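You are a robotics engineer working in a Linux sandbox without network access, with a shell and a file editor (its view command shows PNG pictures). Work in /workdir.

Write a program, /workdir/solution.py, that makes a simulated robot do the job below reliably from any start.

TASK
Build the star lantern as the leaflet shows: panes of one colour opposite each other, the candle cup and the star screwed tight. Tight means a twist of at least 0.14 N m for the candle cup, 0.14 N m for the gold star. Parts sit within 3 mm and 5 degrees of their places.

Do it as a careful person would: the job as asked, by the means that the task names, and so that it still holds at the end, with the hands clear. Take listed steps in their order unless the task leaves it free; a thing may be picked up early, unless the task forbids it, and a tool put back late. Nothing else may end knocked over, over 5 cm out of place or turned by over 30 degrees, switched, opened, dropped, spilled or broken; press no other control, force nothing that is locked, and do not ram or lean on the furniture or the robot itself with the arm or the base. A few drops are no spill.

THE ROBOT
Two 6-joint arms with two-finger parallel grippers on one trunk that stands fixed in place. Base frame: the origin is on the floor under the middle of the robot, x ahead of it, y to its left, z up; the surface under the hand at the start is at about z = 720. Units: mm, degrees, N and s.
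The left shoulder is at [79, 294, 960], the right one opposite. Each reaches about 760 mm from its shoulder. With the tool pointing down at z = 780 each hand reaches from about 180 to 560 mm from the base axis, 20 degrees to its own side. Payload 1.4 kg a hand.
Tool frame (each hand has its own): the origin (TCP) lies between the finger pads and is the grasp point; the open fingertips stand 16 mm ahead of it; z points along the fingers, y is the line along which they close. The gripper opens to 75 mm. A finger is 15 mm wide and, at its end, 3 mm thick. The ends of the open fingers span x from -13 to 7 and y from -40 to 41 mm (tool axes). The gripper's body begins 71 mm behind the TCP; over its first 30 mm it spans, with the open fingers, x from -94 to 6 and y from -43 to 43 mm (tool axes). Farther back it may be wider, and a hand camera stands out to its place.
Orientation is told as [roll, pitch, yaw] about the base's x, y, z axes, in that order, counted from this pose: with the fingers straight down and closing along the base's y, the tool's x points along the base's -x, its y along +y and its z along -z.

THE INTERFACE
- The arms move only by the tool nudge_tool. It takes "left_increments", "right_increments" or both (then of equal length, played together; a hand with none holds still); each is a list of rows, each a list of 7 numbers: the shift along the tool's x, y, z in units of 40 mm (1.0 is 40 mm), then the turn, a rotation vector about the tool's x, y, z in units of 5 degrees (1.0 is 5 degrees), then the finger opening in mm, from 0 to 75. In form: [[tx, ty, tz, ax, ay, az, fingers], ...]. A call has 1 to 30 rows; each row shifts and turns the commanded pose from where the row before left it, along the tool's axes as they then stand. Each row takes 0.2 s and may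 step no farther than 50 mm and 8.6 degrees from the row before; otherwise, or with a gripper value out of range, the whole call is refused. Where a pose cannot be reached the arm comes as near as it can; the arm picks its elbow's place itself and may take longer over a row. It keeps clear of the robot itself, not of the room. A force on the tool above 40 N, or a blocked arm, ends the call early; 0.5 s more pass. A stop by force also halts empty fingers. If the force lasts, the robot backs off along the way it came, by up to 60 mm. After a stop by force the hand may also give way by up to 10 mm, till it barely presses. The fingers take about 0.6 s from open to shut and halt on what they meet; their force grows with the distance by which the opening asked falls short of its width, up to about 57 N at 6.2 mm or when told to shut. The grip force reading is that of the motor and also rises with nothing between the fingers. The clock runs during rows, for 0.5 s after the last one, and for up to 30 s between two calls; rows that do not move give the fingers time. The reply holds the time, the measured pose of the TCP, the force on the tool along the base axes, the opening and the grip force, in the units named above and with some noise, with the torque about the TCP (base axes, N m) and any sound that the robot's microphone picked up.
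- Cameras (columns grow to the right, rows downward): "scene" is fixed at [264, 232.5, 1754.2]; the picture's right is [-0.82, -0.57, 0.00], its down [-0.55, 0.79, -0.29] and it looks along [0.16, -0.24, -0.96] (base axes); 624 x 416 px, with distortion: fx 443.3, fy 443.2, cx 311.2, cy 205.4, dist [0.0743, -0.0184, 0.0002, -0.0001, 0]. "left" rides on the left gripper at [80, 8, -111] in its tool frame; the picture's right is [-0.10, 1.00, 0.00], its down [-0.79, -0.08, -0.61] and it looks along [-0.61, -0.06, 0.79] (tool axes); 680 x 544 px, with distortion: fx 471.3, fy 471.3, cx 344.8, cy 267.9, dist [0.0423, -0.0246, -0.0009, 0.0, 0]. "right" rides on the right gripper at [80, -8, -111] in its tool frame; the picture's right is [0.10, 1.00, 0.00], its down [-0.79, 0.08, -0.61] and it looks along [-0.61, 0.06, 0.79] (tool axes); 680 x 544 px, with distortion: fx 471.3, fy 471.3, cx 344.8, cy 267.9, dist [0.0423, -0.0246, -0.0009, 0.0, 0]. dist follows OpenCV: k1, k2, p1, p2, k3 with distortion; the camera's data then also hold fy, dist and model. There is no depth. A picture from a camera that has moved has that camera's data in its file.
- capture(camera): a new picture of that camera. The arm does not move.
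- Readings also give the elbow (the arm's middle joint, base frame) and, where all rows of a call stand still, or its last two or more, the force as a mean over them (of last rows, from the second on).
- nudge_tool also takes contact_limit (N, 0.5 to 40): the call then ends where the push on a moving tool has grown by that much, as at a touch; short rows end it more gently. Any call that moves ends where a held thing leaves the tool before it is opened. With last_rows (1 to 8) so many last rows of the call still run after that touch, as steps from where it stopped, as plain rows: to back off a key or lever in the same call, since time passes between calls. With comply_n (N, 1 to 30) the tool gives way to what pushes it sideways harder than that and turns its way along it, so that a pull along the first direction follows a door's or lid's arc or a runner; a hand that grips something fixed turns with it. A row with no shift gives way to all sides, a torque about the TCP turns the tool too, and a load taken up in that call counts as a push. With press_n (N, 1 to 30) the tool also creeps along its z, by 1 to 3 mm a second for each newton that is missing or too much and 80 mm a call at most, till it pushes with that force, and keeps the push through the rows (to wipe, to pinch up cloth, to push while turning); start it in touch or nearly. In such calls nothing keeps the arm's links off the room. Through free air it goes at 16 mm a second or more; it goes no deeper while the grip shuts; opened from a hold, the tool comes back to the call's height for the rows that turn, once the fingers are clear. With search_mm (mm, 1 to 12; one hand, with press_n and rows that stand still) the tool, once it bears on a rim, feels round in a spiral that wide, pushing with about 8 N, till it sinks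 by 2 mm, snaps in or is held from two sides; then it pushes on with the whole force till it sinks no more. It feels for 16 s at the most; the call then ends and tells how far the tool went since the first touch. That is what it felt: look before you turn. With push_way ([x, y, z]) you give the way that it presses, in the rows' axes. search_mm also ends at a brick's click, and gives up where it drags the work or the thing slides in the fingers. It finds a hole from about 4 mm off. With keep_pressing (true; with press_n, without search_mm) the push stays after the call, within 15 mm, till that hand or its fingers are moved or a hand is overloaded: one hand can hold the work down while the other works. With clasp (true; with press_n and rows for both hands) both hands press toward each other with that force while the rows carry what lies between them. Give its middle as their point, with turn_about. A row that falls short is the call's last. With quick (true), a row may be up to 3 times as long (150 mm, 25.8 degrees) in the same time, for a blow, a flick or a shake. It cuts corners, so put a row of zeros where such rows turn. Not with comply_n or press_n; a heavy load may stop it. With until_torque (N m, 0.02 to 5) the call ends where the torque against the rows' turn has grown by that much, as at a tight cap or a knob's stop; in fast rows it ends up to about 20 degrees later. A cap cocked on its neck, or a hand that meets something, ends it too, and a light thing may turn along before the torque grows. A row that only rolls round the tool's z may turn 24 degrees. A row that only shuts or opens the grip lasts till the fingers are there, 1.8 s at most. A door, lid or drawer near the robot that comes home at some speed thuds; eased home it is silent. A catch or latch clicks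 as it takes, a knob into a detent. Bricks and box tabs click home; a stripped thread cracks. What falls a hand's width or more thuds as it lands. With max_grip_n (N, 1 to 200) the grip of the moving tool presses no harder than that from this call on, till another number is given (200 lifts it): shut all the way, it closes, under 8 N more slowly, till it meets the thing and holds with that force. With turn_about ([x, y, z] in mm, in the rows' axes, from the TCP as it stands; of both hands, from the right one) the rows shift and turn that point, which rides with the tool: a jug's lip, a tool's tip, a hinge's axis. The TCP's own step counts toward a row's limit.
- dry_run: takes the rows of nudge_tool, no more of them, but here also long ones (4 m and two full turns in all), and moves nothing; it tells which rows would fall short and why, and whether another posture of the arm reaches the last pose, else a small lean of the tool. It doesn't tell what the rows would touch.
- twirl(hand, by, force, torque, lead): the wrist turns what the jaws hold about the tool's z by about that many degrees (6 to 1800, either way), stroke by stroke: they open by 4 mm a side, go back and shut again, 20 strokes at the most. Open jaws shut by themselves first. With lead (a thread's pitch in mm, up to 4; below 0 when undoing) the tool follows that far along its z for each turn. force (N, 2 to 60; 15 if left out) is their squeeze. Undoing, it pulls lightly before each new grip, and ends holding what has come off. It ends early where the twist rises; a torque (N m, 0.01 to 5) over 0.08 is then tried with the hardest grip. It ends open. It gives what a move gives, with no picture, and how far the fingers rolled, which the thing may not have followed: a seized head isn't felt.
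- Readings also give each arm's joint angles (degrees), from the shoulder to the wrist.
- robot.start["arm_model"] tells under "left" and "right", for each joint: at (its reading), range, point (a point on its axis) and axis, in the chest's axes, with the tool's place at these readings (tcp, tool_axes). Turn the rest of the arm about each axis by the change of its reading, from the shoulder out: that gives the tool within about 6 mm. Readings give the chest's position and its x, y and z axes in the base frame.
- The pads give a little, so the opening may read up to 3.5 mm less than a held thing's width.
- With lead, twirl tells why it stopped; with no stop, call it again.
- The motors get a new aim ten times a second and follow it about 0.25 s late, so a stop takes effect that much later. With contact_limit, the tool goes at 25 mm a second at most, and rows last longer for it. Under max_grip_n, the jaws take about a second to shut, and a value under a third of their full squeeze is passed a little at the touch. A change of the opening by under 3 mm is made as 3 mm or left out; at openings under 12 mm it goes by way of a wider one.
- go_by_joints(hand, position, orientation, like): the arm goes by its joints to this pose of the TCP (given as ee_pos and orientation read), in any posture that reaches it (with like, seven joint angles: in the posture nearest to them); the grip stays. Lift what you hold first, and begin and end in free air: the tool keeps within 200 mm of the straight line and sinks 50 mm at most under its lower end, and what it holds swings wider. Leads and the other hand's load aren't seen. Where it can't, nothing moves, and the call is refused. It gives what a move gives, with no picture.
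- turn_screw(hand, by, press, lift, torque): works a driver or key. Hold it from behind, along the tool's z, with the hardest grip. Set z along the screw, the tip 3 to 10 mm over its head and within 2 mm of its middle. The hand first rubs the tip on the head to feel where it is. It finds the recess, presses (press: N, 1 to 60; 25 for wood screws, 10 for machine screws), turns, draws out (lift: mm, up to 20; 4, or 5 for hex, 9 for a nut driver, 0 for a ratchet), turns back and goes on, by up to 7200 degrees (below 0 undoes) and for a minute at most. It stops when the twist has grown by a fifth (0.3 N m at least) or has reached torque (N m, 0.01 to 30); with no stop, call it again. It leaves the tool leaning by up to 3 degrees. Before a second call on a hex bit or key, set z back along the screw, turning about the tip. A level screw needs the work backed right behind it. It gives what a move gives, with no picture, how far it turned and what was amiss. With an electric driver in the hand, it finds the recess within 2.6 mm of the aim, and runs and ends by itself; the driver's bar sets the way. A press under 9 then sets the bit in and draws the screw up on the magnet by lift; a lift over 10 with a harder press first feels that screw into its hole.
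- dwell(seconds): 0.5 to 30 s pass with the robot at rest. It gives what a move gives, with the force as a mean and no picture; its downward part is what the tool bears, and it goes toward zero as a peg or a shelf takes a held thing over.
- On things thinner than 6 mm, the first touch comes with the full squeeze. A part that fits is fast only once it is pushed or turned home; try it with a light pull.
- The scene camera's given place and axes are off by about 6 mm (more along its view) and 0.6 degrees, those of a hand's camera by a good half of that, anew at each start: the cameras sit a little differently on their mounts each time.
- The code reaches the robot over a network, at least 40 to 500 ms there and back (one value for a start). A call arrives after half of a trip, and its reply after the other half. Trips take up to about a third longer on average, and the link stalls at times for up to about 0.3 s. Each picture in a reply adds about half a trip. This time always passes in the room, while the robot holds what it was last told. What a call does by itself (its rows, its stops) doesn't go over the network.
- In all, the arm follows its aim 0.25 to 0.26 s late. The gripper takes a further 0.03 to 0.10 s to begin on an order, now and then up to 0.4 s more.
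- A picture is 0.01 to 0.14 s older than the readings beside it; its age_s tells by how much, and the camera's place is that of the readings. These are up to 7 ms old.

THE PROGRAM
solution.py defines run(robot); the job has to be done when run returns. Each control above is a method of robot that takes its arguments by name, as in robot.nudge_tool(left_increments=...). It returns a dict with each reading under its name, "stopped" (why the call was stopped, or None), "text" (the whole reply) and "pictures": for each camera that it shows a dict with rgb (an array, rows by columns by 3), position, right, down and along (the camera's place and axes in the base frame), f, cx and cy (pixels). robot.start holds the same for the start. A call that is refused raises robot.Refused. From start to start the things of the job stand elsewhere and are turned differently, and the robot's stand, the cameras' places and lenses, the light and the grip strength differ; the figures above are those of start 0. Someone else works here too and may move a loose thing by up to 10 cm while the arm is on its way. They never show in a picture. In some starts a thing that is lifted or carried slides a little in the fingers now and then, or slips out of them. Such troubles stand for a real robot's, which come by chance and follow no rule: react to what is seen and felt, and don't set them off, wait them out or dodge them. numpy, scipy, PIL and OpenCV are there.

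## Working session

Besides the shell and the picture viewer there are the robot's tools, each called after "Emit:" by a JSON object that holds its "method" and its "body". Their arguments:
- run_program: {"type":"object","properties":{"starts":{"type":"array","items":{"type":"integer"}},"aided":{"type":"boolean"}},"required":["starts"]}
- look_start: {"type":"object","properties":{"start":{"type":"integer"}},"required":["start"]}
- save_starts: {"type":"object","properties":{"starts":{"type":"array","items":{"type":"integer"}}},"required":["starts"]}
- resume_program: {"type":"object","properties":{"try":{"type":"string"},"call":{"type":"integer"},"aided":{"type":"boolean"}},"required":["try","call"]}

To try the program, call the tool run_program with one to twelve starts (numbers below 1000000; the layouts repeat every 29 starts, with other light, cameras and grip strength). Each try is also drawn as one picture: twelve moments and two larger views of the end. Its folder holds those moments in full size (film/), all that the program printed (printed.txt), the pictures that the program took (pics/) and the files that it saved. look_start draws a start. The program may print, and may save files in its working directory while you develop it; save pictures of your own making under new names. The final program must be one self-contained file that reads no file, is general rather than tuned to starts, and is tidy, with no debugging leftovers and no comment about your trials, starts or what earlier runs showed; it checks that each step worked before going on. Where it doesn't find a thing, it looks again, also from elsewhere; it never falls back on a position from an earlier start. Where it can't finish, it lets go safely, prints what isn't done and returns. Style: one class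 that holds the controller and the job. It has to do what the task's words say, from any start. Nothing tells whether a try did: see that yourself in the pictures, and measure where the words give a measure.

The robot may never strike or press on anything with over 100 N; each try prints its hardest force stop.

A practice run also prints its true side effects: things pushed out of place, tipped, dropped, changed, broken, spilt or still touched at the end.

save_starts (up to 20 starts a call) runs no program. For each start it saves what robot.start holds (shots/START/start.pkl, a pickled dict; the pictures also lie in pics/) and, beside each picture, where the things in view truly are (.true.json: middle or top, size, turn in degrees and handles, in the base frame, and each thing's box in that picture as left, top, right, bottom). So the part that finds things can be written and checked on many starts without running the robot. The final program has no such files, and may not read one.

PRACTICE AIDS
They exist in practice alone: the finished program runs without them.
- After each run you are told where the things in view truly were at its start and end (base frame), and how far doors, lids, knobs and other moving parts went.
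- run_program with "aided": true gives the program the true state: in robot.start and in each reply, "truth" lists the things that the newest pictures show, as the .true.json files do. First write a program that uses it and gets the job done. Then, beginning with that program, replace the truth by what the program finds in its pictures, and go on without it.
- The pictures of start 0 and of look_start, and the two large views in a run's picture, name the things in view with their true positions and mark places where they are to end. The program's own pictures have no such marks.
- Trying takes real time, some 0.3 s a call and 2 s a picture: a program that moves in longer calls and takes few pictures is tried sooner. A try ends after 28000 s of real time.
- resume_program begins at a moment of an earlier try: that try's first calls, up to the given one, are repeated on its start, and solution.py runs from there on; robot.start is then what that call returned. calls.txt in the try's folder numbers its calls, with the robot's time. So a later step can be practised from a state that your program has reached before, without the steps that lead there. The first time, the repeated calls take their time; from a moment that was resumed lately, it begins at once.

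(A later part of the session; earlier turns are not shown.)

```bash
cd /workdir && cat src/e_choose.py src/e_grip.py
```

```text
    # ---------------------------------------------------------------- choosing grips

    def ease(self, arm, tools, width, rises, bodies):
        """How well the arm can take some tool poses, come and go with open fingers, and rise with shut ones."""
        stages = [tools @ pose(-back * Z) for back in (0, 20, STAND_OFF)] + [lifted(tools, rise) for rise in rises]
        postures = self.reach(arm, np.array(stages))
        leeway = self.leeway(postures).min(0)
        room = np.where(leeway > 2, 8.0, 0)
        for number, stage in enumerate(postures):
            fine = room > 1
            if fine.any():
                room[fine] = np.minimum(room[fine], self.clearance(arm, stage[fine], bodies, width + SPARE * (number < 3)))
        return np.where(room > 1, np.sqrt(room.clip(0) / 8) + np.sqrt(leeway.clip(0, 20) / 20), -np.inf)

    def rate_grips(self, arm, part, place, rises, wanted=slice(None), turns=None):
        """For each grip, how well it suits the part in a place, and which of the part's alike turns it needs."""
        way = HANDLING[part.kind]
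        turns = way.turns if turns is None else turns
        scores = np.full((len(turns), len(way.grips)), -np.inf)
        scores[:, wanted] = self.ease(arm, (place @ turns)[:, None] @ way.grips[wanted], way.width, rises,
                                      self.obstacles(arm, [part], partner=False))
        return scores.max(0), turns[scores.argmax(0)]

    @staticmethod
    def approaches(part):
        """The ways onto a seat, best first: where the part meets the lantern and where it is let go, in the seat's frame.

        A pane that cannot be held all the way slides the rest. One that cannot be held upright is set in leaning.
        """
        mouth = pose(HANDLING[part.kind].entry * Z)
        ways = [(mouth, np.eye(4))]
        if part.kind == 'pane':
            ways += [(mouth, pose(height * Z)) for height in (8, 16, 24, 36, 50, 70, 100)]
            ways += [(mouth @ spun(lean, X),) * 2 for lean in (8, 12, 16, 20, 24, 28, 32, -8, -16)]
        return ways

    def ways_to_fit(self, part, seat, takes):
        """For each arm, how well each grip suits the seat, by the best approach that one of the takes allows."""
        first, turns = None, np.array(all_round(12)) if part.kind == 'star' else None
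        for mouth, berth in self.approaches(part):
            depth = mouth[2, 3] - berth[2, 3]
            fits = [self.rate_grips(arm, part, seat @ berth, [depth / 2, depth + HOVER], turns=turns) for arm in self.arms]
            if any(np.isfinite(take.scores + fits[take.side][0]).any() for take in takes):
                return mouth, berth, fits
            first = first or (any(np.isfinite(scores).any() for scores, _ in fits) and (mouth, berth, fits))
        if not first:
            raise Setback(f'the seat of the {part.kind} is out of reach')
        return first

    def ways_to_take(self, parts):
        """For each part and arm, how well each grip suits. A part that is in a hand has only the grip nearest to its own."""
        way, takes = HANDLING[parts[0].kind], []
        for side, arm in enumerate(self.arms):
            if arm.held:
                apart = inverse(way.turns[:, None] @ way.grips) - arm.grasp
                apart = np.linalg.norm(apart[..., :3, :3], axis=(2, 3)) + np.linalg.norm(apart[..., :3, 3], axis=2) / 100
                return [Record(side=side, part=arm.held, turns=way.turns[apart.argmin(0)],
                               scores=np.where(apart.min(0) == apart.min(), 2.0, -np.inf))]
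        for side, part in itertools.product((0, 1), parts):
            scores, turns = self.rate_grips(self.arms[side], part, part.pose, [way.lift])
            outer = np.linalg.norm((part.pose - self.base.pose)[:2, 3]) / 250 - 1 if part.kind == 'post' else 0
            takes.append(Record(side=side, part=part, scores=scores + outer, turns=turns))
        return takes

    def pair_up(self, takes, puts):
        """The best grip that serves both for taking a part and for putting it somewhere."""
        totals = [take.scores + puts[take.side][0] + HANDLING[take.part.kind].merits for take in takes]
        totals = totals + self.unrest * self.random.normal(size=np.shape(totals))
        number, index = np.unravel_index(np.argmax(totals), np.shape(totals))
        take = takes[number]
        return Record(score=totals[number][index], arm=self.arms[take.side], part=take.part, taken=take.turns[index],
                      grip=HANDLING[take.part.kind].grips[index], turn=puts[take.side][1][index])

    def free_places(self, part):
        """Poses on the board, in random order, in which a part may be set down well clear of the others."""
        spots = placed(self.board.pose, np.mgrid[-190:100:25, -375:376:25, 0:1].reshape(3, -1).T)
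        plate = self.board.pose[2, 3]
        bodies = [Record(shape=shape(solids=[solid for solid in body.shape.solids if solid[:, 2].max() > 0]), pose=body.pose)
                  for body in self.resting_things([part])]
        spots = spots[self.room(spots[:, None] + 5 * Z, np.zeros(1), bodies) > 25]
        for spot in self.random.permutation(np.tile(spots, (4, 1))):
            places = self.ways_to_rest(part, spot, 15)
            place = places[self.random.integers(len(places))]
            points = placed(place, part.shape.cloud)
            x, y, _ = placed(inverse(self.board.pose), points).T
            if x.min() > -208 and x.max() < 118 and np.abs(y).max() < 412 and self.room(
                    np.c_[points[:, :2], np.full(len(points), plate + 4)][None], np.zeros(len(points)), bodies)[0] > 14:
                yield place

    def plan(self, parts, seat):
        """Chooses a part, an arm and a grip: for the seat or, failing that, for a place where it can be gripped anew."""
        way = HANDLING[parts[0].kind]
        takes = self.ways_to_take(parts)
        mouth, berth, fits = self.ways_to_fit(parts[0], seat, takes)
        best = self.pair_up(takes, fits)
        best.mouth, best.berth, best.place = mouth @ best.turn, berth @ best.turn, None
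        if best.score > -np.inf:
            return best
        wanted = [np.isfinite([fits[side][0]] + [take.scores for take in takes if take.side == side]).any(0) for side in (0, 1)]
        for count, place in enumerate(itertools.islice(self.free_places(parts[0]), 250)):
            puts = [self.rate_grips(arm, parts[0], place, [way.lift], mask) for arm, mask in zip(self.arms, wanted)]
            option = self.pair_up(takes, puts)
            onward = max((puts[side][0] + fits[side][0] + way.merits).max() for side in (0, 1))
            option.score, option.place = min(option.score, onward if onward > -np.inf else option.score - 9), place @ option.turn
            best = max(best, option, key=lambda entry: entry.score)
            if best.score > 3.1 - count / 60:
                break
        if best.score == -np.inf:
            raise Setback(f'no grip reaches the {parts[0].kind}')
        return best

    # ---------------------------------------------------------------- taking hold

    def measure(self, views, part, loose=()):
        """Finds a part near its guessed pose in each view by itself, then fits it to all of them at once."""
        free, matches, best = [part, *loose], [], (0, part.pose)
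        marks = free + [body for body in self.resting_things(free) if body.firm]
        shift, turn = np.sqrt([part.spread.diagonal()[:3].max(), part.spread.diagonal()[3:5].max()])
        for view in views:
            part.pose = part.guess
            distance = np.linalg.norm(view.pose[:3, 3] - placed(part.pose, part.shape.middle * Z))
            radius = 4 + 2.5 * min(shift + turn, 14) * view.focal[0] / distance
            found = self.match(view, [part], part, self.draws(part, 10), radius, self.known([part])) > 0.5
            best = max(best, (part.score * min(part.marks, 100), part.pose), key=lambda entry: entry[0])
            matches += [self.matched(view, body, own, 1) for body, own in zip(marks, self.outlines(view, marks, self.known(marks)))
                        if len(own[0]) and (found if body is part else view.fair)]
        part.pose = best[1]
        for width in (12, 4):
            self.solve(matches, [*views, *free], width)
        self.fit(views, marks, [*views, *free], self.known(marks), (2, 1.4, 1, 0.8))

    def confirm(self, view, part):
        """Fits a part at rest anew. Tells whether it is there."""
        before = part.guess = part.pose
        part.spread = spread((1.5, 1.5, 0.5), (1.5, 1.5, 2)) if part.kind in ('post', 'pane') and part.pose[2, 2] > 0.9 else (
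            spread(3, 4) if part.kind == 'star' else spread((3, 3, 0.4), (0.3, 0.3, 3)))
        self.measure([view], part)
        part.firm = part.score > 0.5 and part.marks > 25
        part.pose = part.pose if part.firm else before
        return part.firm

    def aim(self, arm, tool, point, slack, tries=10):
        """Brings the tool to a nearby pose, with a point that rides on it within some slack."""
        goal = self.reach(arm, tool)
        if np.isnan(goal).any():
            raise Setback('out of reach')
        if (np.abs(goal - arm.joints) > 1.2).any():
            self.slide(arm, tool)
        return self.trim(arm, goal, point, slack, tries)

    def open_wide(self, arm):
        """Opens an empty hand fully if there is room, which clears its camera's view."""
        if not arm.held and arm.opening < 75 and self.clearance(arm, arm.joints[None], self.obstacles(arm), 75)[0] > 4:
            self.fingers(arm, 75)

    def come_up(self, arm, tool, width):
        """Takes the open hand to where it stands off from a grip."""
        goal = self.reach(arm, tool @ pose(-STAND_OFF * Z))
        if np.isfinite(goal).all() and self.clearance(arm, goal[None], self.obstacles(arm, partner=False), arm.opening)[0] < 10:
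            self.fingers(arm, width + SPARE)
        self.travel(arm, goal)
        self.open_wide(arm)

    def take(self, arm, part, grip):
        """Grips a part, after a look at it from close by, and lifts it."""
        way, expected = HANDLING[part.kind], part.pose
        self.come_up(arm, part.pose @ grip, way.width)
        view = self.look(arm, [part])
        shown = len(self.outlines(view, [part], self.known([part]))[0][0]) > 40
        if shown and not self.confirm(view, part):
            raise Setback(f'the {part.kind} is not where it was')
        if np.abs(difference(part.pose @ grip, expected @ grip)).max() > 9:
            raise Setback(f'the {part.kind} has shifted')
        tool = self.tool(arm) @ arm.mount @ inverse(view.pose) @ part.pose @ grip
        self.fingers(arm, way.width + SPARE)
        self.slide(arm, lifted(tool, 1.5))
        self.aim(arm, tool, tool[:3, 3], np.diag([0.5, 0.8, 0.6, 0.6, 0.5, 0.6]) @ self.in_axes(tool))
        off = difference(np.eye(4), inverse(self.tool(arm)) @ tool)
        if np.abs(off).max() < 5:
            self.fingers(arm, 0, 60)
        arm.held, arm.grasp = part, inverse(grip @ moved(np.eye(4), off * (1, 0, 1, 0, 1, 0)))
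        if not -4.5 < arm.width - way.width < 3:
            self.let_go(arm)
            part.firm = False
            raise Setback(f'the grip on the {part.kind} has missed')
        arm.grasp_doubt, arm.stop = spread((1.5, 0.5, 1.5), (0.7, 2, 0.7)), None
        self.slide(arm, lifted(self.tool(arm), way.lift))
        self.see_grasp(arm)

    def check_hold(self, arm):
        """Raises a setback if the hand has lost its part."""
        part, stop, arm.stop = arm.held, arm.stop, None
        if part and (arm.width < HANDLING[part.kind].width - 6 or 'left' in str(stop).split(arm.name, 1)[-1]):
            arm.held = part.pose = None
            self.fingers(arm, HANDLING[part.kind].width + SPARE)
            raise Setback(f'the {part.kind} has slipped out of the hand')

    def set_down(self, arm, place):
        """Sets the held part down on the board."""
        part, tool = arm.held, place @ inverse(arm.grasp)
        self.travel(arm, self.reach(arm, lifted(tool, HANDLING[part.kind].lift)))
        self.look(arm)
        self.see_grasp(arm)
        tool = place @ inverse(arm.grasp)
        self.slide(arm, lifted(tool, 6))
        self.aim(arm, lifted(tool, 5), tool[:3, 3], np.diag([0.2, 0.2, 0.4, 0.7, 0.7, 0.3]))
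        self.slide(arm, lifted(tool, -3), 0.25)
        self.let_go(arm)
        part.pose = place
        self.confirm(self.look(arm, [part]), part)

    @staticmethod
    def in_axes(frame):
        return np.kron(np.eye(2), frame[:3, :3].T)

    def see_grasp(self, arm):
        """Finds how the held part sits between the fingers, in the hand's own picture."""
        view, part = self.snap(arm.name), arm.held
        view.pose = self.tool(arm) @ arm.mount
        self.screen(arm, view)
        part.guess, part.spread = part.pose, self.held_spread(arm, 0)
        self.match(view, [part], part, self.draws(part, 12), 20, keep=4)
        if part.score > 0.45 and part.marks > 20:
            arm.grasp = inverse(self.tool(arm)) @ part.pose
        self.carry_along(arm)
        return view

    def held_spread(self, arm, share=1.0):
        """How doubtful the held part's pose is: by its seat in the fingers, and by the arm's errors."""
        tool, foot = self.tool(arm), arm.held.pose[:3, 3]
        lever = np.eye(6)
        lever[:3, 3:] = np.radians(np.cross(np.eye(3), foot - tool[:3, 3])).T
        lever = lever @ self.in_axes(tool).T
        return lever @ arm.grasp_doubt @ lever.T + share * self.tool_doubt(arm, foot)

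    def let_go(self, arm):
        """Opens the fingers and draws them away from the part."""
        part, arm.held = arm.held, None
        self.play(arm, [self.resting(arm, arm.joints)] * 2)
        self.fingers(arm, HANDLING[part.kind].width + SPARE)
        self.play(arm, [arm.aimed] * 2)
        self.slide(arm, self.tool(arm) @ pose(-STAND_OFF * Z))
        self.open_wide(arm)
```

```bash
cd /workdir && cat src/f_fit.py src/f_screw.py src/f_steps.py
```

```text
    # ---------------------------------------------------------------- fitting a part

    def seat_now(self, seat, supports):
        """A seat of the base's frame, shifted and turned by as much as the parts that bear it stand off their own."""
        seat = self.base.pose @ seat
        if not supports:
            return seat
        due = [square(5, seat[2, 3], *(self.base.pose @ body.seat)[:2, 3]) for body in supports]
        real = np.concatenate([placed(body.pose @ inverse(self.base.pose @ body.seat), top) for body, top in zip(supports, due)])
        due = np.concatenate(due)
        old, new = (points - points.mean(0) for points in (due, real))
        turn = np.degrees(np.arctan2(np.cross(old, new)[:, 2].sum(), (old * new).sum()))
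        return pose(real.mean(0)) @ spun(turn) @ pose(-due.mean(0)) @ seat

    def loosen(self, supports):
        """Allows for the play of the base in its brackets, and of some parts on their seats."""
        self.base.guess, self.base.spread = self.base.pose, spread((0.6, 0.6, 0.03), (0.03, 0.03, 0.5))
        for body in supports:
            body.guess = self.base.pose @ body.seat
            body.spread = spread(0.3, (0.5, 0.5, 1)) if body.kind == 'post' else spread((0.8, 0.8, 0.3), (0.2, 0.2, 0.8))
        return [self.base, *supports]

    def observe(self, arm, supports, before=None):
        """Measures the held part, and what it is to be fitted to, with both hands' cameras.

        With before, an earlier measurement (pose on the tool as read, doubt) is taken in. Gives the other hand's view.
        """
        part, views = arm.held, [self.look(self.other(arm)), self.look(arm)]
        part.guess, part.spread = part.pose, self.held_spread(arm)
        if before:
            part.guess, part.spread = self.forward(arm, arm.joints) @ before[0], 3 * before[1] + spread(0.25, 0.1)
        expected = part.pose
        self.measure(views, part, self.loosen(supports))
        if part.score < 0.5:
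            part.guess, part.spread = expected, 16 * self.held_spread(arm)
            self.measure(views, part, self.loosen(supports))
        if part.score < 0.45 or part.marks < 25:
            part.pose = expected
            raise Setback(f'the {part.kind} is not seen in the hand')
        arm.grasp = inverse(self.tool(arm)) @ part.pose
        return views[0]

    def line_up(self, arm, mouth, enough, gap=5.0):
        """Holds the part a little above where it meets the lantern, so that the shoulder alone will swing it in.

        Tells whether it was there already.
        """
        part = arm.held
        goal = self.reach(arm, mouth @ inverse(arm.grasp))
        if np.isnan(goal).any():
            raise Setback(f'the seat of the {part.kind} is out of reach with this grip')
        swing = self.jacobian(arm, goal, mouth[:3, 3])[:, 1]
        above = self.tool(arm, goal + gap / swing[2] * np.eye(6)[1])
        along_swing = np.eye(6)
        along_swing[:2, 2] = -swing[:2] / swing[2]
        weights = self.tolerance(part) @ along_swing
        if np.linalg.norm(weights @ difference(above @ arm.grasp, part.pose)) < enough:
            return True
        self.aim(arm, above, (above @ arm.grasp)[:3, 3], weights)
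        return False

    def bring(self, arm, mouth, supports):
        """Carries the held part over where it meets the lantern and lines it up, as seen from two sides."""
        part, before, views = arm.held, None, []
        self.travel(arm, self.reach(arm, lifted(self.seat_now(mouth, supports), HOVER) @ inverse(arm.grasp)))
        view = self.look(arm)
        part.guess, part.spread = part.pose, self.held_spread(arm)
        self.measure([view], part, self.loosen(supports))
        part.pose, part.spread = part.guess, 3 * part.doubt
        for last in (False, True):
            self.watch(self.other(arm), part.pose[:3, 3] + 10 * Z, [part], avoid=views)
            for _ in range(6):
                view = self.observe(arm, supports, before)
                last = last or self.vagueness(part) < 0.5
                if self.line_up(arm, self.seat_now(mouth, supports), 1.4 if last else 3):
                    break
            before, views, part.spread = (inverse(self.forward(arm, arm.joints)) @ part.pose, part.doubt), [view], 3 * part.doubt
            if last:
                return

    def swing_in(self, arm, level):
        """Lowers the held part with the shoulder alone, until it is a little below a level or bears on something."""
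        part, shoulder = arm.held, np.eye(6)[1]
        rate = -self.jacobian(arm, arm.joints, part.pose[:3, 3])[2, 1]
        start, band = self.resting(arm, arm.joints), arm.drag[:, 1].mean()
        turn, depth = 0.8 * band, part.pose[2, 3] - level
        for beyond in (4, 9, 15):
            turns = np.linspace(turn, band + (depth + beyond) / rate, 6)
            self.play(arm, [start + turn * shoulder for turn in turns])
            self.check_hold(arm)
            turn = turns[-1]
            if part.pose[2, 3] < level - 4:
                return

    def press(self, arm, force, point, steps=4):
        """Leans the joints' aims so that a point on the tool bears on what it touches with a force."""
        lean = self.lean(arm, arm.joints, force, point)
        goal = self.resting(arm, arm.joints) + lean + np.clip(lean, -arm.drag.mean(0), arm.drag.mean(0))
        return self.play(arm, np.linspace(arm.aimed, goal, steps + 1)[1:])

    def enter(self, arm, mouth, supports):
        """Gets the held part's foot into its hole or grooves, or over its pegs."""
        part = arm.held
        for _ in range(4):
            self.bring(arm, mouth, supports)
            level = self.seat_now(mouth, supports)[2, 3]
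            self.swing_in(arm, level)
            try:
                self.observe(arm, supports)
                if part.pose[2, 3] < level - (2.2 if mouth[2, 2] > 0.999 else 1.6):
                    return
            except Setback:
                pass
            self.play(arm, [self.resting(arm, arm.joints)] * 2)
            self.slide(arm, lifted(self.tool(arm), HOVER))
        raise Setback(f'the {part.kind} does not go in')

    def tip_up(self, arm):
        """Opens the fingers round a pane that leans in the mouths of its grooves, and eases it upright with one of them."""
        pane, tool, arm.held = arm.held, self.tool(arm), None
        foot, outward = pane.pose[:3, 3], -unit(pane.pose[:3, 2] * (1, 1, 0))
        lean, side = np.arccos(pane.pose[2, 2]), -np.sign(tool[:3, 1] @ outward)
        wrist = (tool @ inverse(FLANGE))[:3, 3]
        tools = np.array([pose(wrist) @ spun(yaw) @ pose(-wrist) @ tool for yaw in np.arange(-40, 40, 0.25)])
        for opening, share in ((14, 0.9), (22, 0.7), (32, 0.45), (44, 0.2), (44, 0)):
            tips = (tools @ np.array([(x, side * opening / 2, 14, 1) for x in (8.5, -3)]).T)[:, :3].transpose(0, 2, 1) - foot
            misses = np.abs((tips @ outward + tips[..., 2] * np.tan(share * lean)).max(1) + 1.5)
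            arm.opening = opening
            self.slide(arm, tools[misses.argmin()], 0.3)
        self.play(arm, [arm.aimed] * 3)
        self.slide(arm, lifted(self.tool(arm), 20))

    def fit_in(self, arm, seat, plan, supports):
        """Puts the held part on its seat and lets go."""
        part = arm.held
        tools = self.base.pose @ seat @ np.array([plan.mouth, plan.berth]) @ inverse(arm.grasp)
        soon = self.reach(arm, np.r_[tools, tools @ pose(-STAND_OFF * Z)])
        arm.soon = soon[self.leeway(soon) > 0]
        self.enter(arm, seat @ plan.mouth, supports)
        if plan.berth[2, 2] < 0.999:
            self.tip_up(arm)
        else:
            self.slide(arm, self.seat_now(seat @ plan.berth, supports) @ inverse(arm.grasp))
            if plan.berth[2, 3] == 0:
                self.press(arm, -4 * Z, part.pose[:3, 3])
            self.let_go(arm)
        arm.soon = []
        self.check_seat(part, seat @ plan.turn, supports)
        self.travel(self.other(arm), self.other(arm).home)

    def check_seat(self, part, seat, supports):
        """Looks whether a part that has been let go sits in its place. If so, it belongs to the lantern from now on."""
        part.pose = part.guess = lifted(self.seat_now(seat, supports), 4 * (part.kind in THREADED))
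        part.spread = spread((1, 1, 2), (0.7, 0.7, 3))
        self.measure([self.look(arm, [part]) for arm in self.arms], part, self.loosen(supports))
        off = np.abs(difference(part.pose, part.guess))
        if part.score < 0.45 or off[:3].max() > 2.5 or off[3:].max() > 4:
            part.firm = False
            raise Setback(f'the {part.kind} is not on its seat')
        part.seat, part.carrier, part.firm = seat, self.base, True
        self.base.riders.append(part)

    # ---------------------------------------------------------------- screwing

    def way_to_turn(self, part):
        """The arm, the grip and the headings that give the longest stroke round a part."""
        yaws, ways = np.arange(180, -180, -10), []
        for arm, (number, (height, tilt)) in itertools.product(self.arms, enumerate(THREADED[part.kind].grips)):
            tools = np.array([held_at(part.pose[:3, 3] + height * Z, yaw, tilt) for yaw in yaws])
            scores = self.ease(arm, tools, HANDLING[part.kind].width, [-4], self.obstacles(arm, [part], partner=False))
            for count in range(3, 12):
                runs = sliding_window_view(scores, count).min(1)
                ways.append((runs.max() + 0.25 * count - 0.1 * number, arm, held_at(height * Z, 0, tilt),
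                             yaws[runs.argmax()], yaws[runs.argmax() + count - 1]))
        score, *way = max(ways, key=lambda entry: entry[0])
        if score == -np.inf:
            raise Setback(f'no arm can turn the {part.kind}')
        return way

    def gap_under(self, part, supports):
        """Measures how far a threaded part still stands above its seat."""
        views = [self.look(arm, [part]) for arm in self.arms]
        part.guess, part.spread = part.pose, spread((0.6, 0.6, 1), (0.5, 0.5, 15 if part.kind == 'star' else 0.1))
        self.measure(views, part, self.loosen(supports))
        if part.score < 0.4:
            raise Setback(f'the {part.kind} is not seen on its stud')
        return part.pose[2, 3] - self.seat_now(part.seat, supports)[2, 3]

    def arc(self, arm, part, grip, start, end):
        """The joint path on which a grip goes round a part from one heading to another."""
        postures = self.reach(arm, np.array([pose(part.pose[:3, 3]) @ spun(yaw) @ grip for yaw in np.linspace(start, end, 24)]))
        return np.r_[[arm.joints], postures[1:][np.isfinite(postures[1:]).all(1)]]

    def stroke(self, arm, part, grip, headings, limits):
        """Grips a part and turns it from heading to heading, until the twist twice passes its limit. Gives the twists."""
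        tool, twists = pose(part.pose[:3, 3]) @ spun(headings[0]) @ grip, []
        self.aim(arm, tool, tool[:3, 3], np.diag([0.5, 0.7, 0.5, 0.5, 0.5, 0.5]) @ self.in_axes(tool), 5)
        self.fingers(arm, 0, TURNING_SQUEEZE)
        heading, over = headings[0], 0
        for goal, limit in zip(headings[1:], limits):
            goal = heading - 4 if over else goal
            self.follow(arm, self.arc(arm, part, grip, heading, goal), 0.7, False,
                        (-THREADED[part.kind].push * Z, part.pose[:3, 3]))
            heading = goal
            twists.append(self.reply[arm.name + '_wrist_torque'][2])
            self.note('chunk', heading, twists[-1], limit, difference(self.tool(arm), pose(part.pose[:3, 3]) @ spun(goal) @ grip), self.reply[arm.name + '_wrist_force'])
            over = over + 1 if twists[-1] > limit else 0
            if over == 2:
                break
        self.play(arm, [self.resting(arm, arm.joints)] * 2)
        self.fingers(arm, HANDLING[part.kind].width + SPARE)
        self.play(arm, [arm.aimed] * 2)
        part.pose = part.pose @ spun(heading - headings[0])
        self.follow(arm, self.arc(arm, part, grip, heading, headings[0]), learn=False)
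        return np.array(twists), over == 2

    def screw(self, part, supports):
        """Turns a part down its thread. Near the end it goes in short steps, until it resists with well over the twist asked.

        The first stroke tells what the arm's own friction adds to the twist that is read.
        """
        arm, grip, first, last = self.way_to_turn(part)
        width, steps = HANDLING[part.kind].width, np.linspace(first, last, (first - last) // 13 + 2)
        arm.soon = self.arc(arm, part, grip, first, last)[1::7]
        self.come_up(arm, pose(part.pose[:3, 3]) @ spun(first) @ grip, width)
        self.watch(self.other(arm), part.pose[:3, 3], [part])
        gap = self.gap_under(part, supports)
        self.fingers(arm, width + SPARE)
        limits = self.stroke(arm, part, grip, steps, np.inf + steps)[0] + TIGHT
        for turned in range(first - last, 2500, first - last):
            gap = self.gap_under(part, supports)
            self.note('gap', turned, gap)
            near = gap < 1.4 or turned + first - last > 1000
            if self.stroke(arm, part, grip, steps if near else (first, last), limits if near else [np.inf])[1] and gap < 1.2:
                self.slide(arm, self.tool(arm) @ pose(-STAND_OFF * Z))
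                arm.soon = []
                return
        raise Setback(f'the {part.kind} does not get tight')

    def note(self, *words):
        pass

    # ---------------------------------------------------------------- the job

    def install(self, parts, seat, supports=()):
        """Fetches one of some parts and puts it on a seat, with as many new grips and new attempts as it takes."""
        self.unrest = 0
        for _ in range(10):
            try:
                spare = [part for part in parts if part.seat is None]
                for part in spare:
                    if part.pose is None or not (part.firm or self.inspect(part)):
                        self.locate(part)
                plan = self.plan(spare, self.base.pose @ seat)
                arm, part = plan.arm, plan.part
                part.pose = part.pose @ plan.taken
                if arm.held:
                    arm.grasp = arm.grasp @ plan.taken
                else:
                    self.take(arm, part, plan.grip)
                if plan.place is None:
                    self.fit_in(arm, seat, plan, supports)
                    return part
                self.set_down(arm, plan.place)
            except Setback as setback:
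                self.report(f'{setback}; trying again')
                self.unrest += 0.15
                for arm in self.arms:
                    arm.soon = []
        raise Setback(f'the {parts[0].kind} could not be put in')

    @staticmethod
    def report(words):
        print(words)

    def steps(self):
        """The steps of the leaflet, by name."""
        def put_pane(colour, turn):
            seat = spun(turn) @ SEATS['pane']
            posts = [post for post in self.posts if np.linalg.norm((post.seat - seat)[:2, 3]) < 60]
            self.install([pane for pane in self.panes if pane.colour == colour], seat, posts)

        yield 'candle cup', lambda: self.install([self.cup], SEATS['cup'])
        yield 'screwing the cup tight', lambda: self.screw(self.cup, [])
        yield 'candle', lambda: self.install([self.candle], SEATS['candle'])
        for name, turn in (('far right', 0), ('far left', 90), ('near right', -90), ('near left', 180)):
            yield name + ' post', lambda: self.install(self.posts, spun(turn) @ SEATS['post'])
        for name, colour, turn in (('far', 'red', -90), ('near', 'red', 90), ('left', 'green', 0), ('right', 'green', 180)):
            yield f'{name} {colour} pane', lambda: put_pane(colour, turn)
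        yield 'top frame', lambda: self.install([self.frame], SEATS['frame'], self.posts)
        yield 'roof', lambda: self.install([self.roof], SEATS['roof'], [self.frame])
        yield 'gold star', lambda: self.install([self.star], SEATS['star'], [self.roof])
        yield 'screwing the star tight', lambda: self.screw(self.star, [self.roof])
```

```bash
cd /workdir && cat src/c_look.py dev/devrun.py; cat dev/lg.sh dev/seg.sh
```

```text
    # ---------------------------------------------------------------- looking

    def known(self, but=()):
        skipped = [id(body) for body in but]
        return [body for body in self.things if body.pose is not None and id(body) not in skipped]

    def resting_things(self, but=()):
        return self.known([arm.held for arm in self.arms] + list(but))

    def snap(self, name):
        return self.view_of(self.robot.capture(camera=name)['pictures'][name], name)

    def look_over(self):
        """A picture of the scene camera, whose pose is known once the board has been found."""
        view = self.snap('scene')
        view.screens = [body for arm in self.arms for body in self.arm_bodies(arm, 5)]
        view.pose = view.guess = self.scene_pose if self.board else view.pose
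        view.spread, view.sure = spread(0.3, 0.02), True
        return view

    def find_mount(self, arm, view):
        """Finds how the camera sits on its hand from the outline of the open fingers."""
        given = inverse(self.forward(arm, arm.joints)) @ view.pose
        lines = [(FINGER_OUTLINE + (0, arm.width / 2, 0)) * (1, sign, 1) for sign in (-1, 1)]
        fingers = Record(shape=shape([edge for line in lines for edge in zip(line, line[1:])]), pose=np.eye(4))
        own = Record(**{**vars(view), 'pose': given, 'guess': given, 'spread': spread(2.5, 0.2),
                        'screens': [Record(shape=PALM, pose=pose(-99 * Z))]})
        score = self.match(own, [fingers], own, [given @ pose(depth * Z) for depth in range(-6, 7, 2)], 26, keep=4)
        if score > arm.mount_score:
            arm.mount, arm.mount_score = own.pose if score > 0.6 else given, score
        arm.lens = {name: vars(view)[name] for name in ('size', 'focal', 'centre', 'dist')}

    def screen(self, arm, view):
        """Tells a hand camera's view what its own fingers and the other arm hide."""
        tool = view.pose @ inverse(arm.mount)
        view.screens = [Record(shape=PALM, pose=tool, blur=2), *self.arm_bodies(self.other(arm), 4)] + [
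            Record(shape=form, pose=tool @ pose(sign * arm.width / 2 * Y), blur=1.5) for sign, form in FINGERS.items()]

    def tool_doubt(self, arm, point):
        errors = self.error_map(arm, point)
        return errors @ arm.doubt @ errors.T + spread(0.4, 0.08)

    def draws(self, item, count):
        """A body's or camera's guessed pose, and others scattered as widely as the guess is doubtful."""
        changes = self.random.multivariate_normal(np.zeros(6), item.spread, count)
        return [item.guess] + [moved(item.guess, change) for change in changes]

    def look(self, arm, unsure=()):
        """A picture of a hand's camera, placed by the edges of the things at rest in it."""
        view = self.snap(arm.name)
        if arm.mount_score < 0.8 and arm.width > 60 and not arm.held:
            self.find_mount(arm, view)
        view.pose = view.guess = self.tool(arm) @ arm.mount
        view.spread = self.tool_doubt(arm, view.pose[:3, 3])
        self.screen(arm, view)
        wide = np.sqrt(view.spread.diagonal()[3:].max())
        marks = [body for body in self.resting_things(unsure) if body.firm]
        self.match(view, marks, view, self.draws(view, 4 + int(12 * wide)), 16 + 14 * wide, self.known(marks),
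                   keep=2 + int(2 * wide))
        change = difference(view.pose, view.guess)
        surprise = change @ np.linalg.solve(view.spread, change)
        view.sure = view.score > 0.52 and view.marks > 120 and surprise < 60
        view.fair = view.sure or (view.score > 0.55 and view.marks > 20 and surprise < 20)
        if view.sure:
            self.learn(arm, view)
            view.guess, view.spread = view.pose, 9 * view.doubt + spread(0.3, 0.05)
        elif not view.fair:
            view.pose = view.guess
        self.screen(arm, view)
        return view

    def stations(self, arm, point, distances):
        """Free postures from which the arm's camera sees a point above its fingers."""
        spots = [placed(arm.mount, distance * unit(Z - 0.2 * Y)) for distance in distances]
        tools = np.array([held_at(point, yaw, tilt) @ pose(-spot) for spot in spots
                          for yaw in range(-120, 121, 15) for tilt in (-25, -10, 5, 20, 32, 44, 56)])
        postures = self.reach(arm, tools)
        postures = postures[self.leeway(postures) > 3]
        return postures[self.clearance(arm, postures, self.obstacles(arm), 75) > 17] if len(postures) else postures

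    def insight(self, arm, posture, subjects):
        """How doubtful, measured by their slack, some bodies would remain after a picture from a posture."""
        view = Record(pose=self.tool(arm, posture) @ arm.mount, spread=spread(2, 0.5), **arm.lens)
        view.guess = view.pose
        self.screen(arm, view)
        bodies = subjects + self.known(subjects)
        matches = [(view, body, mark[0], *self.traced(view, body, mark)[1:], np.full(len(mark[0]), 0.5))
                   for body, mark in zip(bodies, self.outlines(view, bodies, [], 14)) if len(mark[0])]
        for body in subjects:
            body.guess = body.pose
        self.solve(matches, [view, *subjects], 1, rounds=1)
        return sum(np.log(self.vagueness(body) + 0.3) for body in subjects)

    def tolerance(self, body):
        """Turns a body's error in base axes into shares of its slack."""
        return np.diag(1 / np.array(HANDLING[body.kind].slack)) @ self.in_axes(body.pose) if body.kind in HANDLING else np.eye(6)

    def vagueness(self, body):
        return np.trace(self.tolerance(body) @ body.doubt @ self.tolerance(body).T)

    def watch(self, arm, point, subjects, distances=(170, 215, 270, 330), avoid=()):
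        """Takes an arm to where its camera will learn most about some bodies. Tells whether there was such a place."""
        postures = self.stations(arm, point, distances)
        for used in avoid:
            eyes = (self.tool(arm, postures) @ arm.mount)[:, :3, 3]
            postures = postures[unit(eyes - point) @ unit(used.pose[:3, 3] - point) < 0.93]
        postures = self.random.permutation(postures)[:70]
        costs = [self.insight(arm, posture, subjects) + np.abs(posture - arm.joints).max() / 400 for posture in postures]
        for index in np.argsort(costs)[:4]:
            path = self.route(arm, postures[index])
            if path is not None:
                self.travel(arm, postures[index], path)
                self.open_wide(arm)
                return True
        return False

    def tint(self, view, colour):
        """How well each pixel has a part's colour, judged against the grey of the board."""
        spots = placed(self.board.pose, np.mgrid[-200:120:20, -400:401:20, 0:1].reshape(3, -1).T)
        pixels = self.project(view, spots[self.visible(view, spots, self.known())]).round().astype(int)
        if len(pixels) > 15:
            self.greys[view.name] = np.median(view.image[pixels[:, 1], pixels[:, 0]], 0)
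        grey = self.greys.get(view.name, np.full(3, 170, np.float32))
        red, green, blue = np.moveaxis(np.log(view.image / grey + 0.03), -1, 0)
        warm, yellow, lit = red - green, green - blue, ramp(np.maximum(red, green), -1.8, -1.2)
        return lit * {
            'brass': lambda: ramp(yellow, 0.42, 0.65) * ramp(warm, 0.8, 0.6) * ramp(warm, -0.05, 0.05),
            'wood': lambda: ramp(warm, 0.27, 0.35) * ramp(warm, 0.7, 0.6) * ramp(yellow, 0.15, 0.25) * ramp(yellow, 0.7, 0.55),
            'red': lambda: ramp(warm - yellow, 0.2, 0.4),
            'green': lambda: ramp(warm, -0.12, -0.25),
            'wax': lambda: ramp(blue, 0.05, 0.2) * ramp(yellow, 0.2, 0.1),
            'post': lambda: ramp(yellow, 0.06, 0.12) * ramp(yellow, 0.3, 0.22) * ramp(warm, 0.22, 0.15) * ramp(red, -0.3, 0),
            'tin': lambda: ramp(warm, 0.02, 0.05) * ramp(warm, 0.3, 0.2) * ramp(yellow, 0.25, 0.15),
        }[colour]()

    def silhouette(self, view, bodies):
        mask = np.zeros(view.image.shape[:2], np.uint8)
        for body in bodies:
            for solid in body.shape.solids:
                corners = placed(body.pose, solid)
                if ((corners - view.pose[:3, 3]) @ view.pose[:3, 2]).max() > 10:
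                    cv2.fillConvexPoly(mask, cv2.convexHull(self.project(view, corners).round().astype(np.int32)), 1)
        return mask

    def stands_out(self, view, body, tint, open_ground):
        """How much more of its colour there is within a body's silhouette than around it."""
        inside = self.silhouette(view, [body])
        width = 14 * view.focal[0] / np.linalg.norm(view.pose[:3, 3] - body.pose[:3, 3])
        around = cv2.dilate(inside, np.ones((2 * int(min(width, 30)) + 1,) * 2, np.uint8)) > inside
        inside, around = (inside > 0) & open_ground, around & open_ground
        return (tint[inside].sum() - 0.7 * tint[around].sum()) / (inside.sum() + 10)

    def ground(self, point):
        """The height of the board or the table under a point."""
        x, y, _ = placed(inverse(self.board.pose), point)
        return self.board.pose[2, 3] - 9 * (not (-215 < x < 125 and abs(y) < 420))

    def ways_to_rest(self, part, point, step):
        """The poses in which a part may stand or lie with its middle over a point."""
        way = HANDLING[part.kind]
        return [pose((*point[:2], self.ground(point) + height)) @ spun(yaw) @ spun(tip, X) @ spun(roll)
                @ pose(-part.shape.middle * Z) for tip, roll, height in way.stances
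                for yaw in range(0, 360 if tip % 180 else 360 // len(way.turns), step)]

    def rest_spread(self, part):
        if part.kind == 'star':
            return spread((30, 30, 4), (9, 9, 30))
        return spread((30, 30, 0.7), (0.4, 0.4, 30))

    def settle_on(self, view, part, starts, radius, tint, open_ground):
        """Fits a part at rest from several starting poses. Gives its merit by edges and colour, and its pose."""
        part.spread, others, best = self.rest_spread(part), self.known([part]), (0, None)
        for tipped in {round(start[2, 2], 2) for start in starts}:
            alike = [start for start in starts if round(start[2, 2], 2) == tipped]
            for candidate in self.search(view, [part], part, alike, radius, others, 2 + len(alike) // 12, fixed=False):
                part.pose = part.guess = candidate
                self.fit([view], [part], [part], others)
                colour = 0.8 if part.kind == 'roof' else self.stands_out(view, part, tint, open_ground)
                merit = part.score * (0.5 + 0.6 * np.clip(colour, -0.3, 0.8))
                best = max(best, (merit, part.pose), key=lambda entry: entry[0])
        return best

    def find(self, view, part, near=None):
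        """Looks for a loose part all over a picture: near patches of its colour, by its edges."""
        part.pose = None
        tint = self.tint(view, part.colour)
        alike = [body for body in self.known([self.board]) if body.colour == part.colour or body.kind == 'roof']
        open_ground = cv2.dilate(self.silhouette(view, alike), np.ones((3, 3), np.uint8)) == 0
        cells = np.mgrid[0:view.size[1]:3, 0:view.size[0]:3][::-1].reshape(2, -1).T
        spots = self.at_height(view, cells, self.board.pose[2, 3] + part.shape.middle)
        x, y, _ = placed(inverse(self.board.pose), spots).T
        usable = (x > -268) & (x < 125) & (np.abs(y) < 430)
        if near is not None:
            usable &= np.linalg.norm(spots - near, axis=1) < 45
        cells, spots = cells[usable], spots[usable]
        shown = self.visible(view, spots, [self.board])
        cells, spots = cells[shown], spots[shown]
        if len(spots) < 50:
            return False
        scales = view.focal[0] / np.linalg.norm(spots - view.pose[:3, 3], axis=1)
        size, best = np.ptp(part.shape.cloud[:, 0]), (0, None)
        blur = min(size * np.median(scales) / 4, 15)
        strength = cv2.GaussianBlur(tint * open_ground, (0, 0), blur)
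        strength = (strength - 0.7 * cv2.blur(strength, (int(10 * blur),) * 2))[cells[:, 1], cells[:, 0]]
        for _ in range(5):
            peak = strength.argmax()
            if strength[peak] < 0.03 or best[0] > 0.66:
                break
            starts, radius = self.ways_to_rest(part, spots[peak], 6 if size > 100 else 15), (0.3 * size + 18) * scales[peak]
            best = max(best, self.settle_on(view, part, starts, radius, tint, open_ground), key=lambda entry: entry[0])
            strength = strength * (np.linalg.norm(spots - spots[peak], axis=1) > 0.4 * size + 12)
        part.merit, part.pose = best if best[0] > 0.36 else (0, None)
        return part.pose is not None

    def find_board(self, view):
        """Finds the board in the scene camera's picture, and corrects that camera by it."""
        board = Record(kind='board', shape=SHAPES['board'], spread=spread((200, 200, 1), (0.01, 0.01, 2)))
        base = shape(np.r_[SHAPES['board'].edges, SHAPES['base'].edges], [pillar(65, 0, 17.7)])
        both = Record(shape=base, pose=pose((600, 0, 729)), guess=pose((600, 0, 729)), spread=board.spread)
        starts = [pose((x, y, 729)) @ spun(yaw) for x in (480, 600, 720) for y in (-180, -60, 60, 180) for yaw in (-3, 0, 3)]
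        self.match(view, [both], both, starts, 40)
        view.spread = spread(5, 0.4)
        self.fit([view], [both], [both, view])
        if both.score > 0.4:
            board.pose, self.scene_pose = both.pose, view.pose
            return board


exec(open('/workdir/dev/dv.py').read())
KIND={'short candle':'candle','grooved post':'post','red pane':'pane','green pane':'pane','top frame':'frame','tin roof':'roof','candle cup':'cup','gold star':'star','lantern base':'base'}
class Counted:
    def __init__(s,robot,n=0): s.r=robot;s.n=n;s.start=robot.start;s.Refused=robot.Refused;s.truth={};s.log=None
    def __getattr__(s,k):
        f=getattr(s.r,k)
        def g(**kw):
            try: r=f(**kw)
            except s.Refused as e:
                if s.log: s.log('REFUSED',k,str(e)[:300])
                raise
            s.n+=1
            if isinstance(r,dict):
                if r.get('stopped') and s.log: s.log('STOP',k,r['stopped'])
                if 'truth' in r: s.last_truth=r['truth']
                t=r.get('text','')
                if s.log and r.get('sound'): s.log('SOUND',r.get('sound'))
            return r
        return g
class Dev(LanternBuilder):
    loud=1
    def log(s,*a):
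        if s.loud:
          with open('log.txt','a') as f: print(f'[{s.robot.n} {s.reply.get("time",0):.0f}s]',*[np.round(x,2) if isinstance(x,(float,np.floating,np.ndarray)) else x for x in a],file=f)
    def say(s,*a):
        s.log(*a);print(*[np.round(x,2) if isinstance(x,(float,np.floating,np.ndarray)) else x for x in a])
    def follow(s,arm,path,*a,**k):
        r=super().follow(arm,path,*a,**k);d=arm.joints-np.array(path)[-1]
        if r and (np.abs(d)>1+2*FRICTION).any(): s.log('SHORT',arm.name,d,'goal',np.array(path)[-1],s.reply['text'].split('\n')[0][:250])
        return r
    def note(s,*a): s.log('NOTE',*a)
    def report(s,w): s.log('REPORT',w);print(s.robot.n,w)
    def plan(s,parts,seat):
        t=time.process_time();P=super().plan(parts,seat);z=P.grip[:3,2]
        s.log('PLAN',P.part.kind,P.arm.name,P.score,'grip',P.grip[:3,3],'tilt %.0f'%np.degrees(np.arccos(-z[2])),'via' if P.place is not None else 'berth h%.0f lean%.0f'%(P.berth[2,3],np.degrees(np.arccos(P.berth[2,2]))),'cpu %.0f'%(time.process_time()-t));return P
    def line_up(s,arm,mouth,enough,gap=5.0):
        d=difference(arm.held.pose,mouth);r=super().line_up(arm,mouth,enough,gap);s.mouth=mouth;s.log('  line',r,d);return r
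    def swing_in(s,arm,level):
        n=s.robot.n;super().swing_in(arm,level);s.off(arm,s.mouth,f'SWUNG{s.robot.n-n}')
    def observe(s,arm,supports,before=None):
        v=super().observe(arm,supports,before)
        if getattr(s,'mouth',None) is not None: s.log('   obs',difference(arm.held.pose,s.mouth),'base',difference(s.base.pose,s.board.pose)[[0,1,5]],*[difference(b.pose,s.base.pose@b.seat)[3:] for b in supports])
        return v
    def let_go(s,arm):
        if getattr(s,'mouth',None) is not None: s.off(arm,s.mouth,'LETGO')
        s.mouth=None;super().let_go(arm)
    def check_seat(s,part,seat,supports):
        try: super().check_seat(part,seat,supports)
        finally: s.log('SEAT',part.kind,part.score,None if part.pose is None else difference(part.pose,s.base.pose@seat))
    def take(s,arm,part,grip):
        super().take(arm,part,grip);s.log('TOOK',part.kind,arm.width,s.reply[arm.name+'_grip_force'])
    def job(s,start=0,stop=99,skip=()):
        for k,(name,step) in enumerate(s.steps()):
            if start<=k<stop and k not in skip:
                s.check(f'step{k}');s.log('STEP',k,name,'cpu %.0f'%time.process_time())
                try: step()
                except Setback as e: s.say('FAILED',k,name,e);return
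                except Exception as e:
                    import traceback;s.log('CRASH',traceback.format_exc()[-900:]);s.say('CRASH',k,repr(e)[:80]);return
        s.check(f'step{min(stop,k+1)}');s.say('done',s.robot.n,'calls',s.reply['time'],'s cpu %.0f'%time.process_time())
    def keep(s,view,bodies=None):
        os.makedirs('v',exist_ok=True)
        bodies=s.known() if bodies is None else bodies
        pts=[s.project(view,placed(b.pose,m[0])) for b,m in zip(bodies,s.outlines(view,bodies,[],3))]
        pickle.dump((view.shot,view.name,np.concatenate(pts).astype(np.float32),s.project(view,np.array(getattr(s,'focus',None) if getattr(s,'focus',None) is not None else s.base.pose[:3,3]))),open(f'v/{view.n:04d}.pkl','wb'))
    def snap(s,name):
        s.check(f'{s.robot.n:04d}',True);v=super().snap(name);v.n=s.robot.n;v.shot=s.robot.shots=vars(s.robot).get('shots',-1)+1;return v
    def look(s,arm,unsure=()):
        t=time.process_time();p=s.tool(arm)@arm.mount;v=super().look(arm,unsure)
        s.log('look',arm.name,'sure' if v.sure else 'fair' if v.fair else 'UNSURE',v.score,v.marks,'chg',difference(v.pose,p),'cpu %.1f'%(time.process_time()-t));s.keep(v);return v
    def measure(s,views,b,loose=()):
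        p=b.guess;super().measure(views,b,loose);s.focus=placed(b.pose,b.shape.middle*Z)
        s.log('  measure',b.kind,b.score,b.marks,'chg',difference(b.pose,p),'vague',s.vagueness(b),'true',s.true(b))
        for v in views: s.keep(v)
    def see_grasp(s,arm):
        p=arm.grasp;v=super().see_grasp(arm);b=arm.held;s.focus=s.tool(arm)[:3,3];s.log('  grasp',b.score,b.marks,'chg',difference(arm.grasp,p),'w',arm.width);s.keep(v,[b]);return v
    def trim(s,arm,goal,point,weights,tries=10):
        n=s.robot.n;j=s.jacobian(arm,goal,point);m=j@(goal-arm.joints);r=super().trim(arm,goal,point,weights,tries)
        s.log('  trim',r,s.robot.n-n,m,'->',j@(goal-arm.joints));return r
    def off(s,arm,seat,tag=''):
        s.log('  off',tag,difference(arm.held.pose,seat),'F',np.array(s.reply[arm.name+'_wrist_force']),'aim-q',arm.aimed-s.resting(arm,arm.joints),'w',arm.width)
    def true(s,part):
        """truth of the nearest thing of that kind in the newest picture: centre relative to the base, tilt, yaw"""
        th=getattr(s.robot,'last_truth',None) if 'last_truth' in vars(s.robot) else None
        if not th or part.pose is None: return None
        if isinstance(th,dict): th=th.get('things',th)
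        c=[t for t in th if KIND.get(t['name'])==part.kind]
        if not c or getattr(s,'B',None) is None: return None
        mine=pose(s.B)@inverse(s.board.pose)@part.pose
        t=min(c,key=lambda t:np.linalg.norm(np.array(t['centre'])-mine[:3,3]-part.shape.middle*mine[:3,2]))
        return str(np.round(np.array(t['centre'])-placed(mine,(0,0,t['size'][2]/2)),1))+f" t{t.get('tilt')} y{t.get('yaw')}"
    def check(s,name,quiet=False):
        if getattr(s,'offline',0): return
        os.makedirs('ck',exist_ok=True)
        st={k:v for k,v in vars(s).items() if k!='robot'};st['reply']={k:v for k,v in s.reply.items() if k!='pictures'};st['n']=s.robot.n;st['shots']=vars(s.robot).get('shots',-1)+1
        class P(pickle.Pickler):
            def persistent_id(p,o):
                for k,v in SHAPES.items():
                    if o is v: return k
        with open(f'ck/{name}.pkl','wb') as f: P(f).dump(st)
        if not quiet: s.log('CHECKPOINT',name,s.robot.n)
def restore(robot,path):
    class U(pickle.Unpickler):
        def persistent_load(p,k): return SHAPES[k]
    st=U(open(path,'rb')).load();L=Dev.__new__(Dev);L.robot=Counted(robot,st.pop('n'));vars(L).update(st);L.unrest=0;[vars(a).setdefault('adrift',False) for a in L.arms];L.robot.log=L.log;return L
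def begin(robot):
    L=Dev(Counted(robot));L.robot.log=L.log
    p=[t['centre'] for t in robot.start.get('truth',[]) if t['name']=='grooved post']
    if p: p=min(p,key=lambda c:c[1]);L.B=np.array([p[0]+130,p[1]-200,729])
    return L
def pics_of(run):
    import glob
    return [f for f in sorted(glob.glob(run+'/pics/*.png'),key=lambda f:int(os.path.basename(f).split('_')[0])) if not os.path.basename(f).startswith('000_')]
def replay(run,n):
    """the state just before the capture that is call n, with a robot that hands out the run's pictures from there on"""
    import json
    files=pics_of(run)
    def capture(camera):
        f=files[L.shots];L.shots+=1;d=json.load(open(f[:-3]+'json'));assert camera in f,(camera,f)
        return {'pictures':{camera:{**d,'rgb':cv2.imread(f)[...,::-1]}}}
    L=restore(Record(start=None,Refused=KeyError,capture=capture),f'{run}/ck/{n-1:04d}.pkl');L.offline=1
    L.log=lambda *a:print(*[np.round(x,2) if isinstance(x,(float,np.floating,np.ndarray)) else x for x in a]);L.keep=lambda *a,**k:0
    return L
#!/bin/bash
# lg.sh RUN [pattern] : short log
grep -E "${2:-STEP|PLAN|REPORT|SEAT|STOP|SOUND|FAILED|UNSURE|CRASH|done}" /workdir/runs/$1/log.txt | sed -E 's/ +/ /g; s/\[ /[/g; s/ \]/]/g' | cut -c1-${3:-170}
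#!/bin/bash
# seg.sh RUN from to [pattern] [width]
awk -F'[][ ]' -v a=$2 -v b=$3 '$2>=a && $2<=b' /workdir/runs/$1/log.txt | grep -E "${4:-.}" | grep -vE "look \w+ (sure|fair)|CHECKP" | sed -E 's/ +/ /g; s/\[ /[/g; s/ \]/]/g; s/ [0-9]+s\]/]/' | cut -c1-${5:-170}
```

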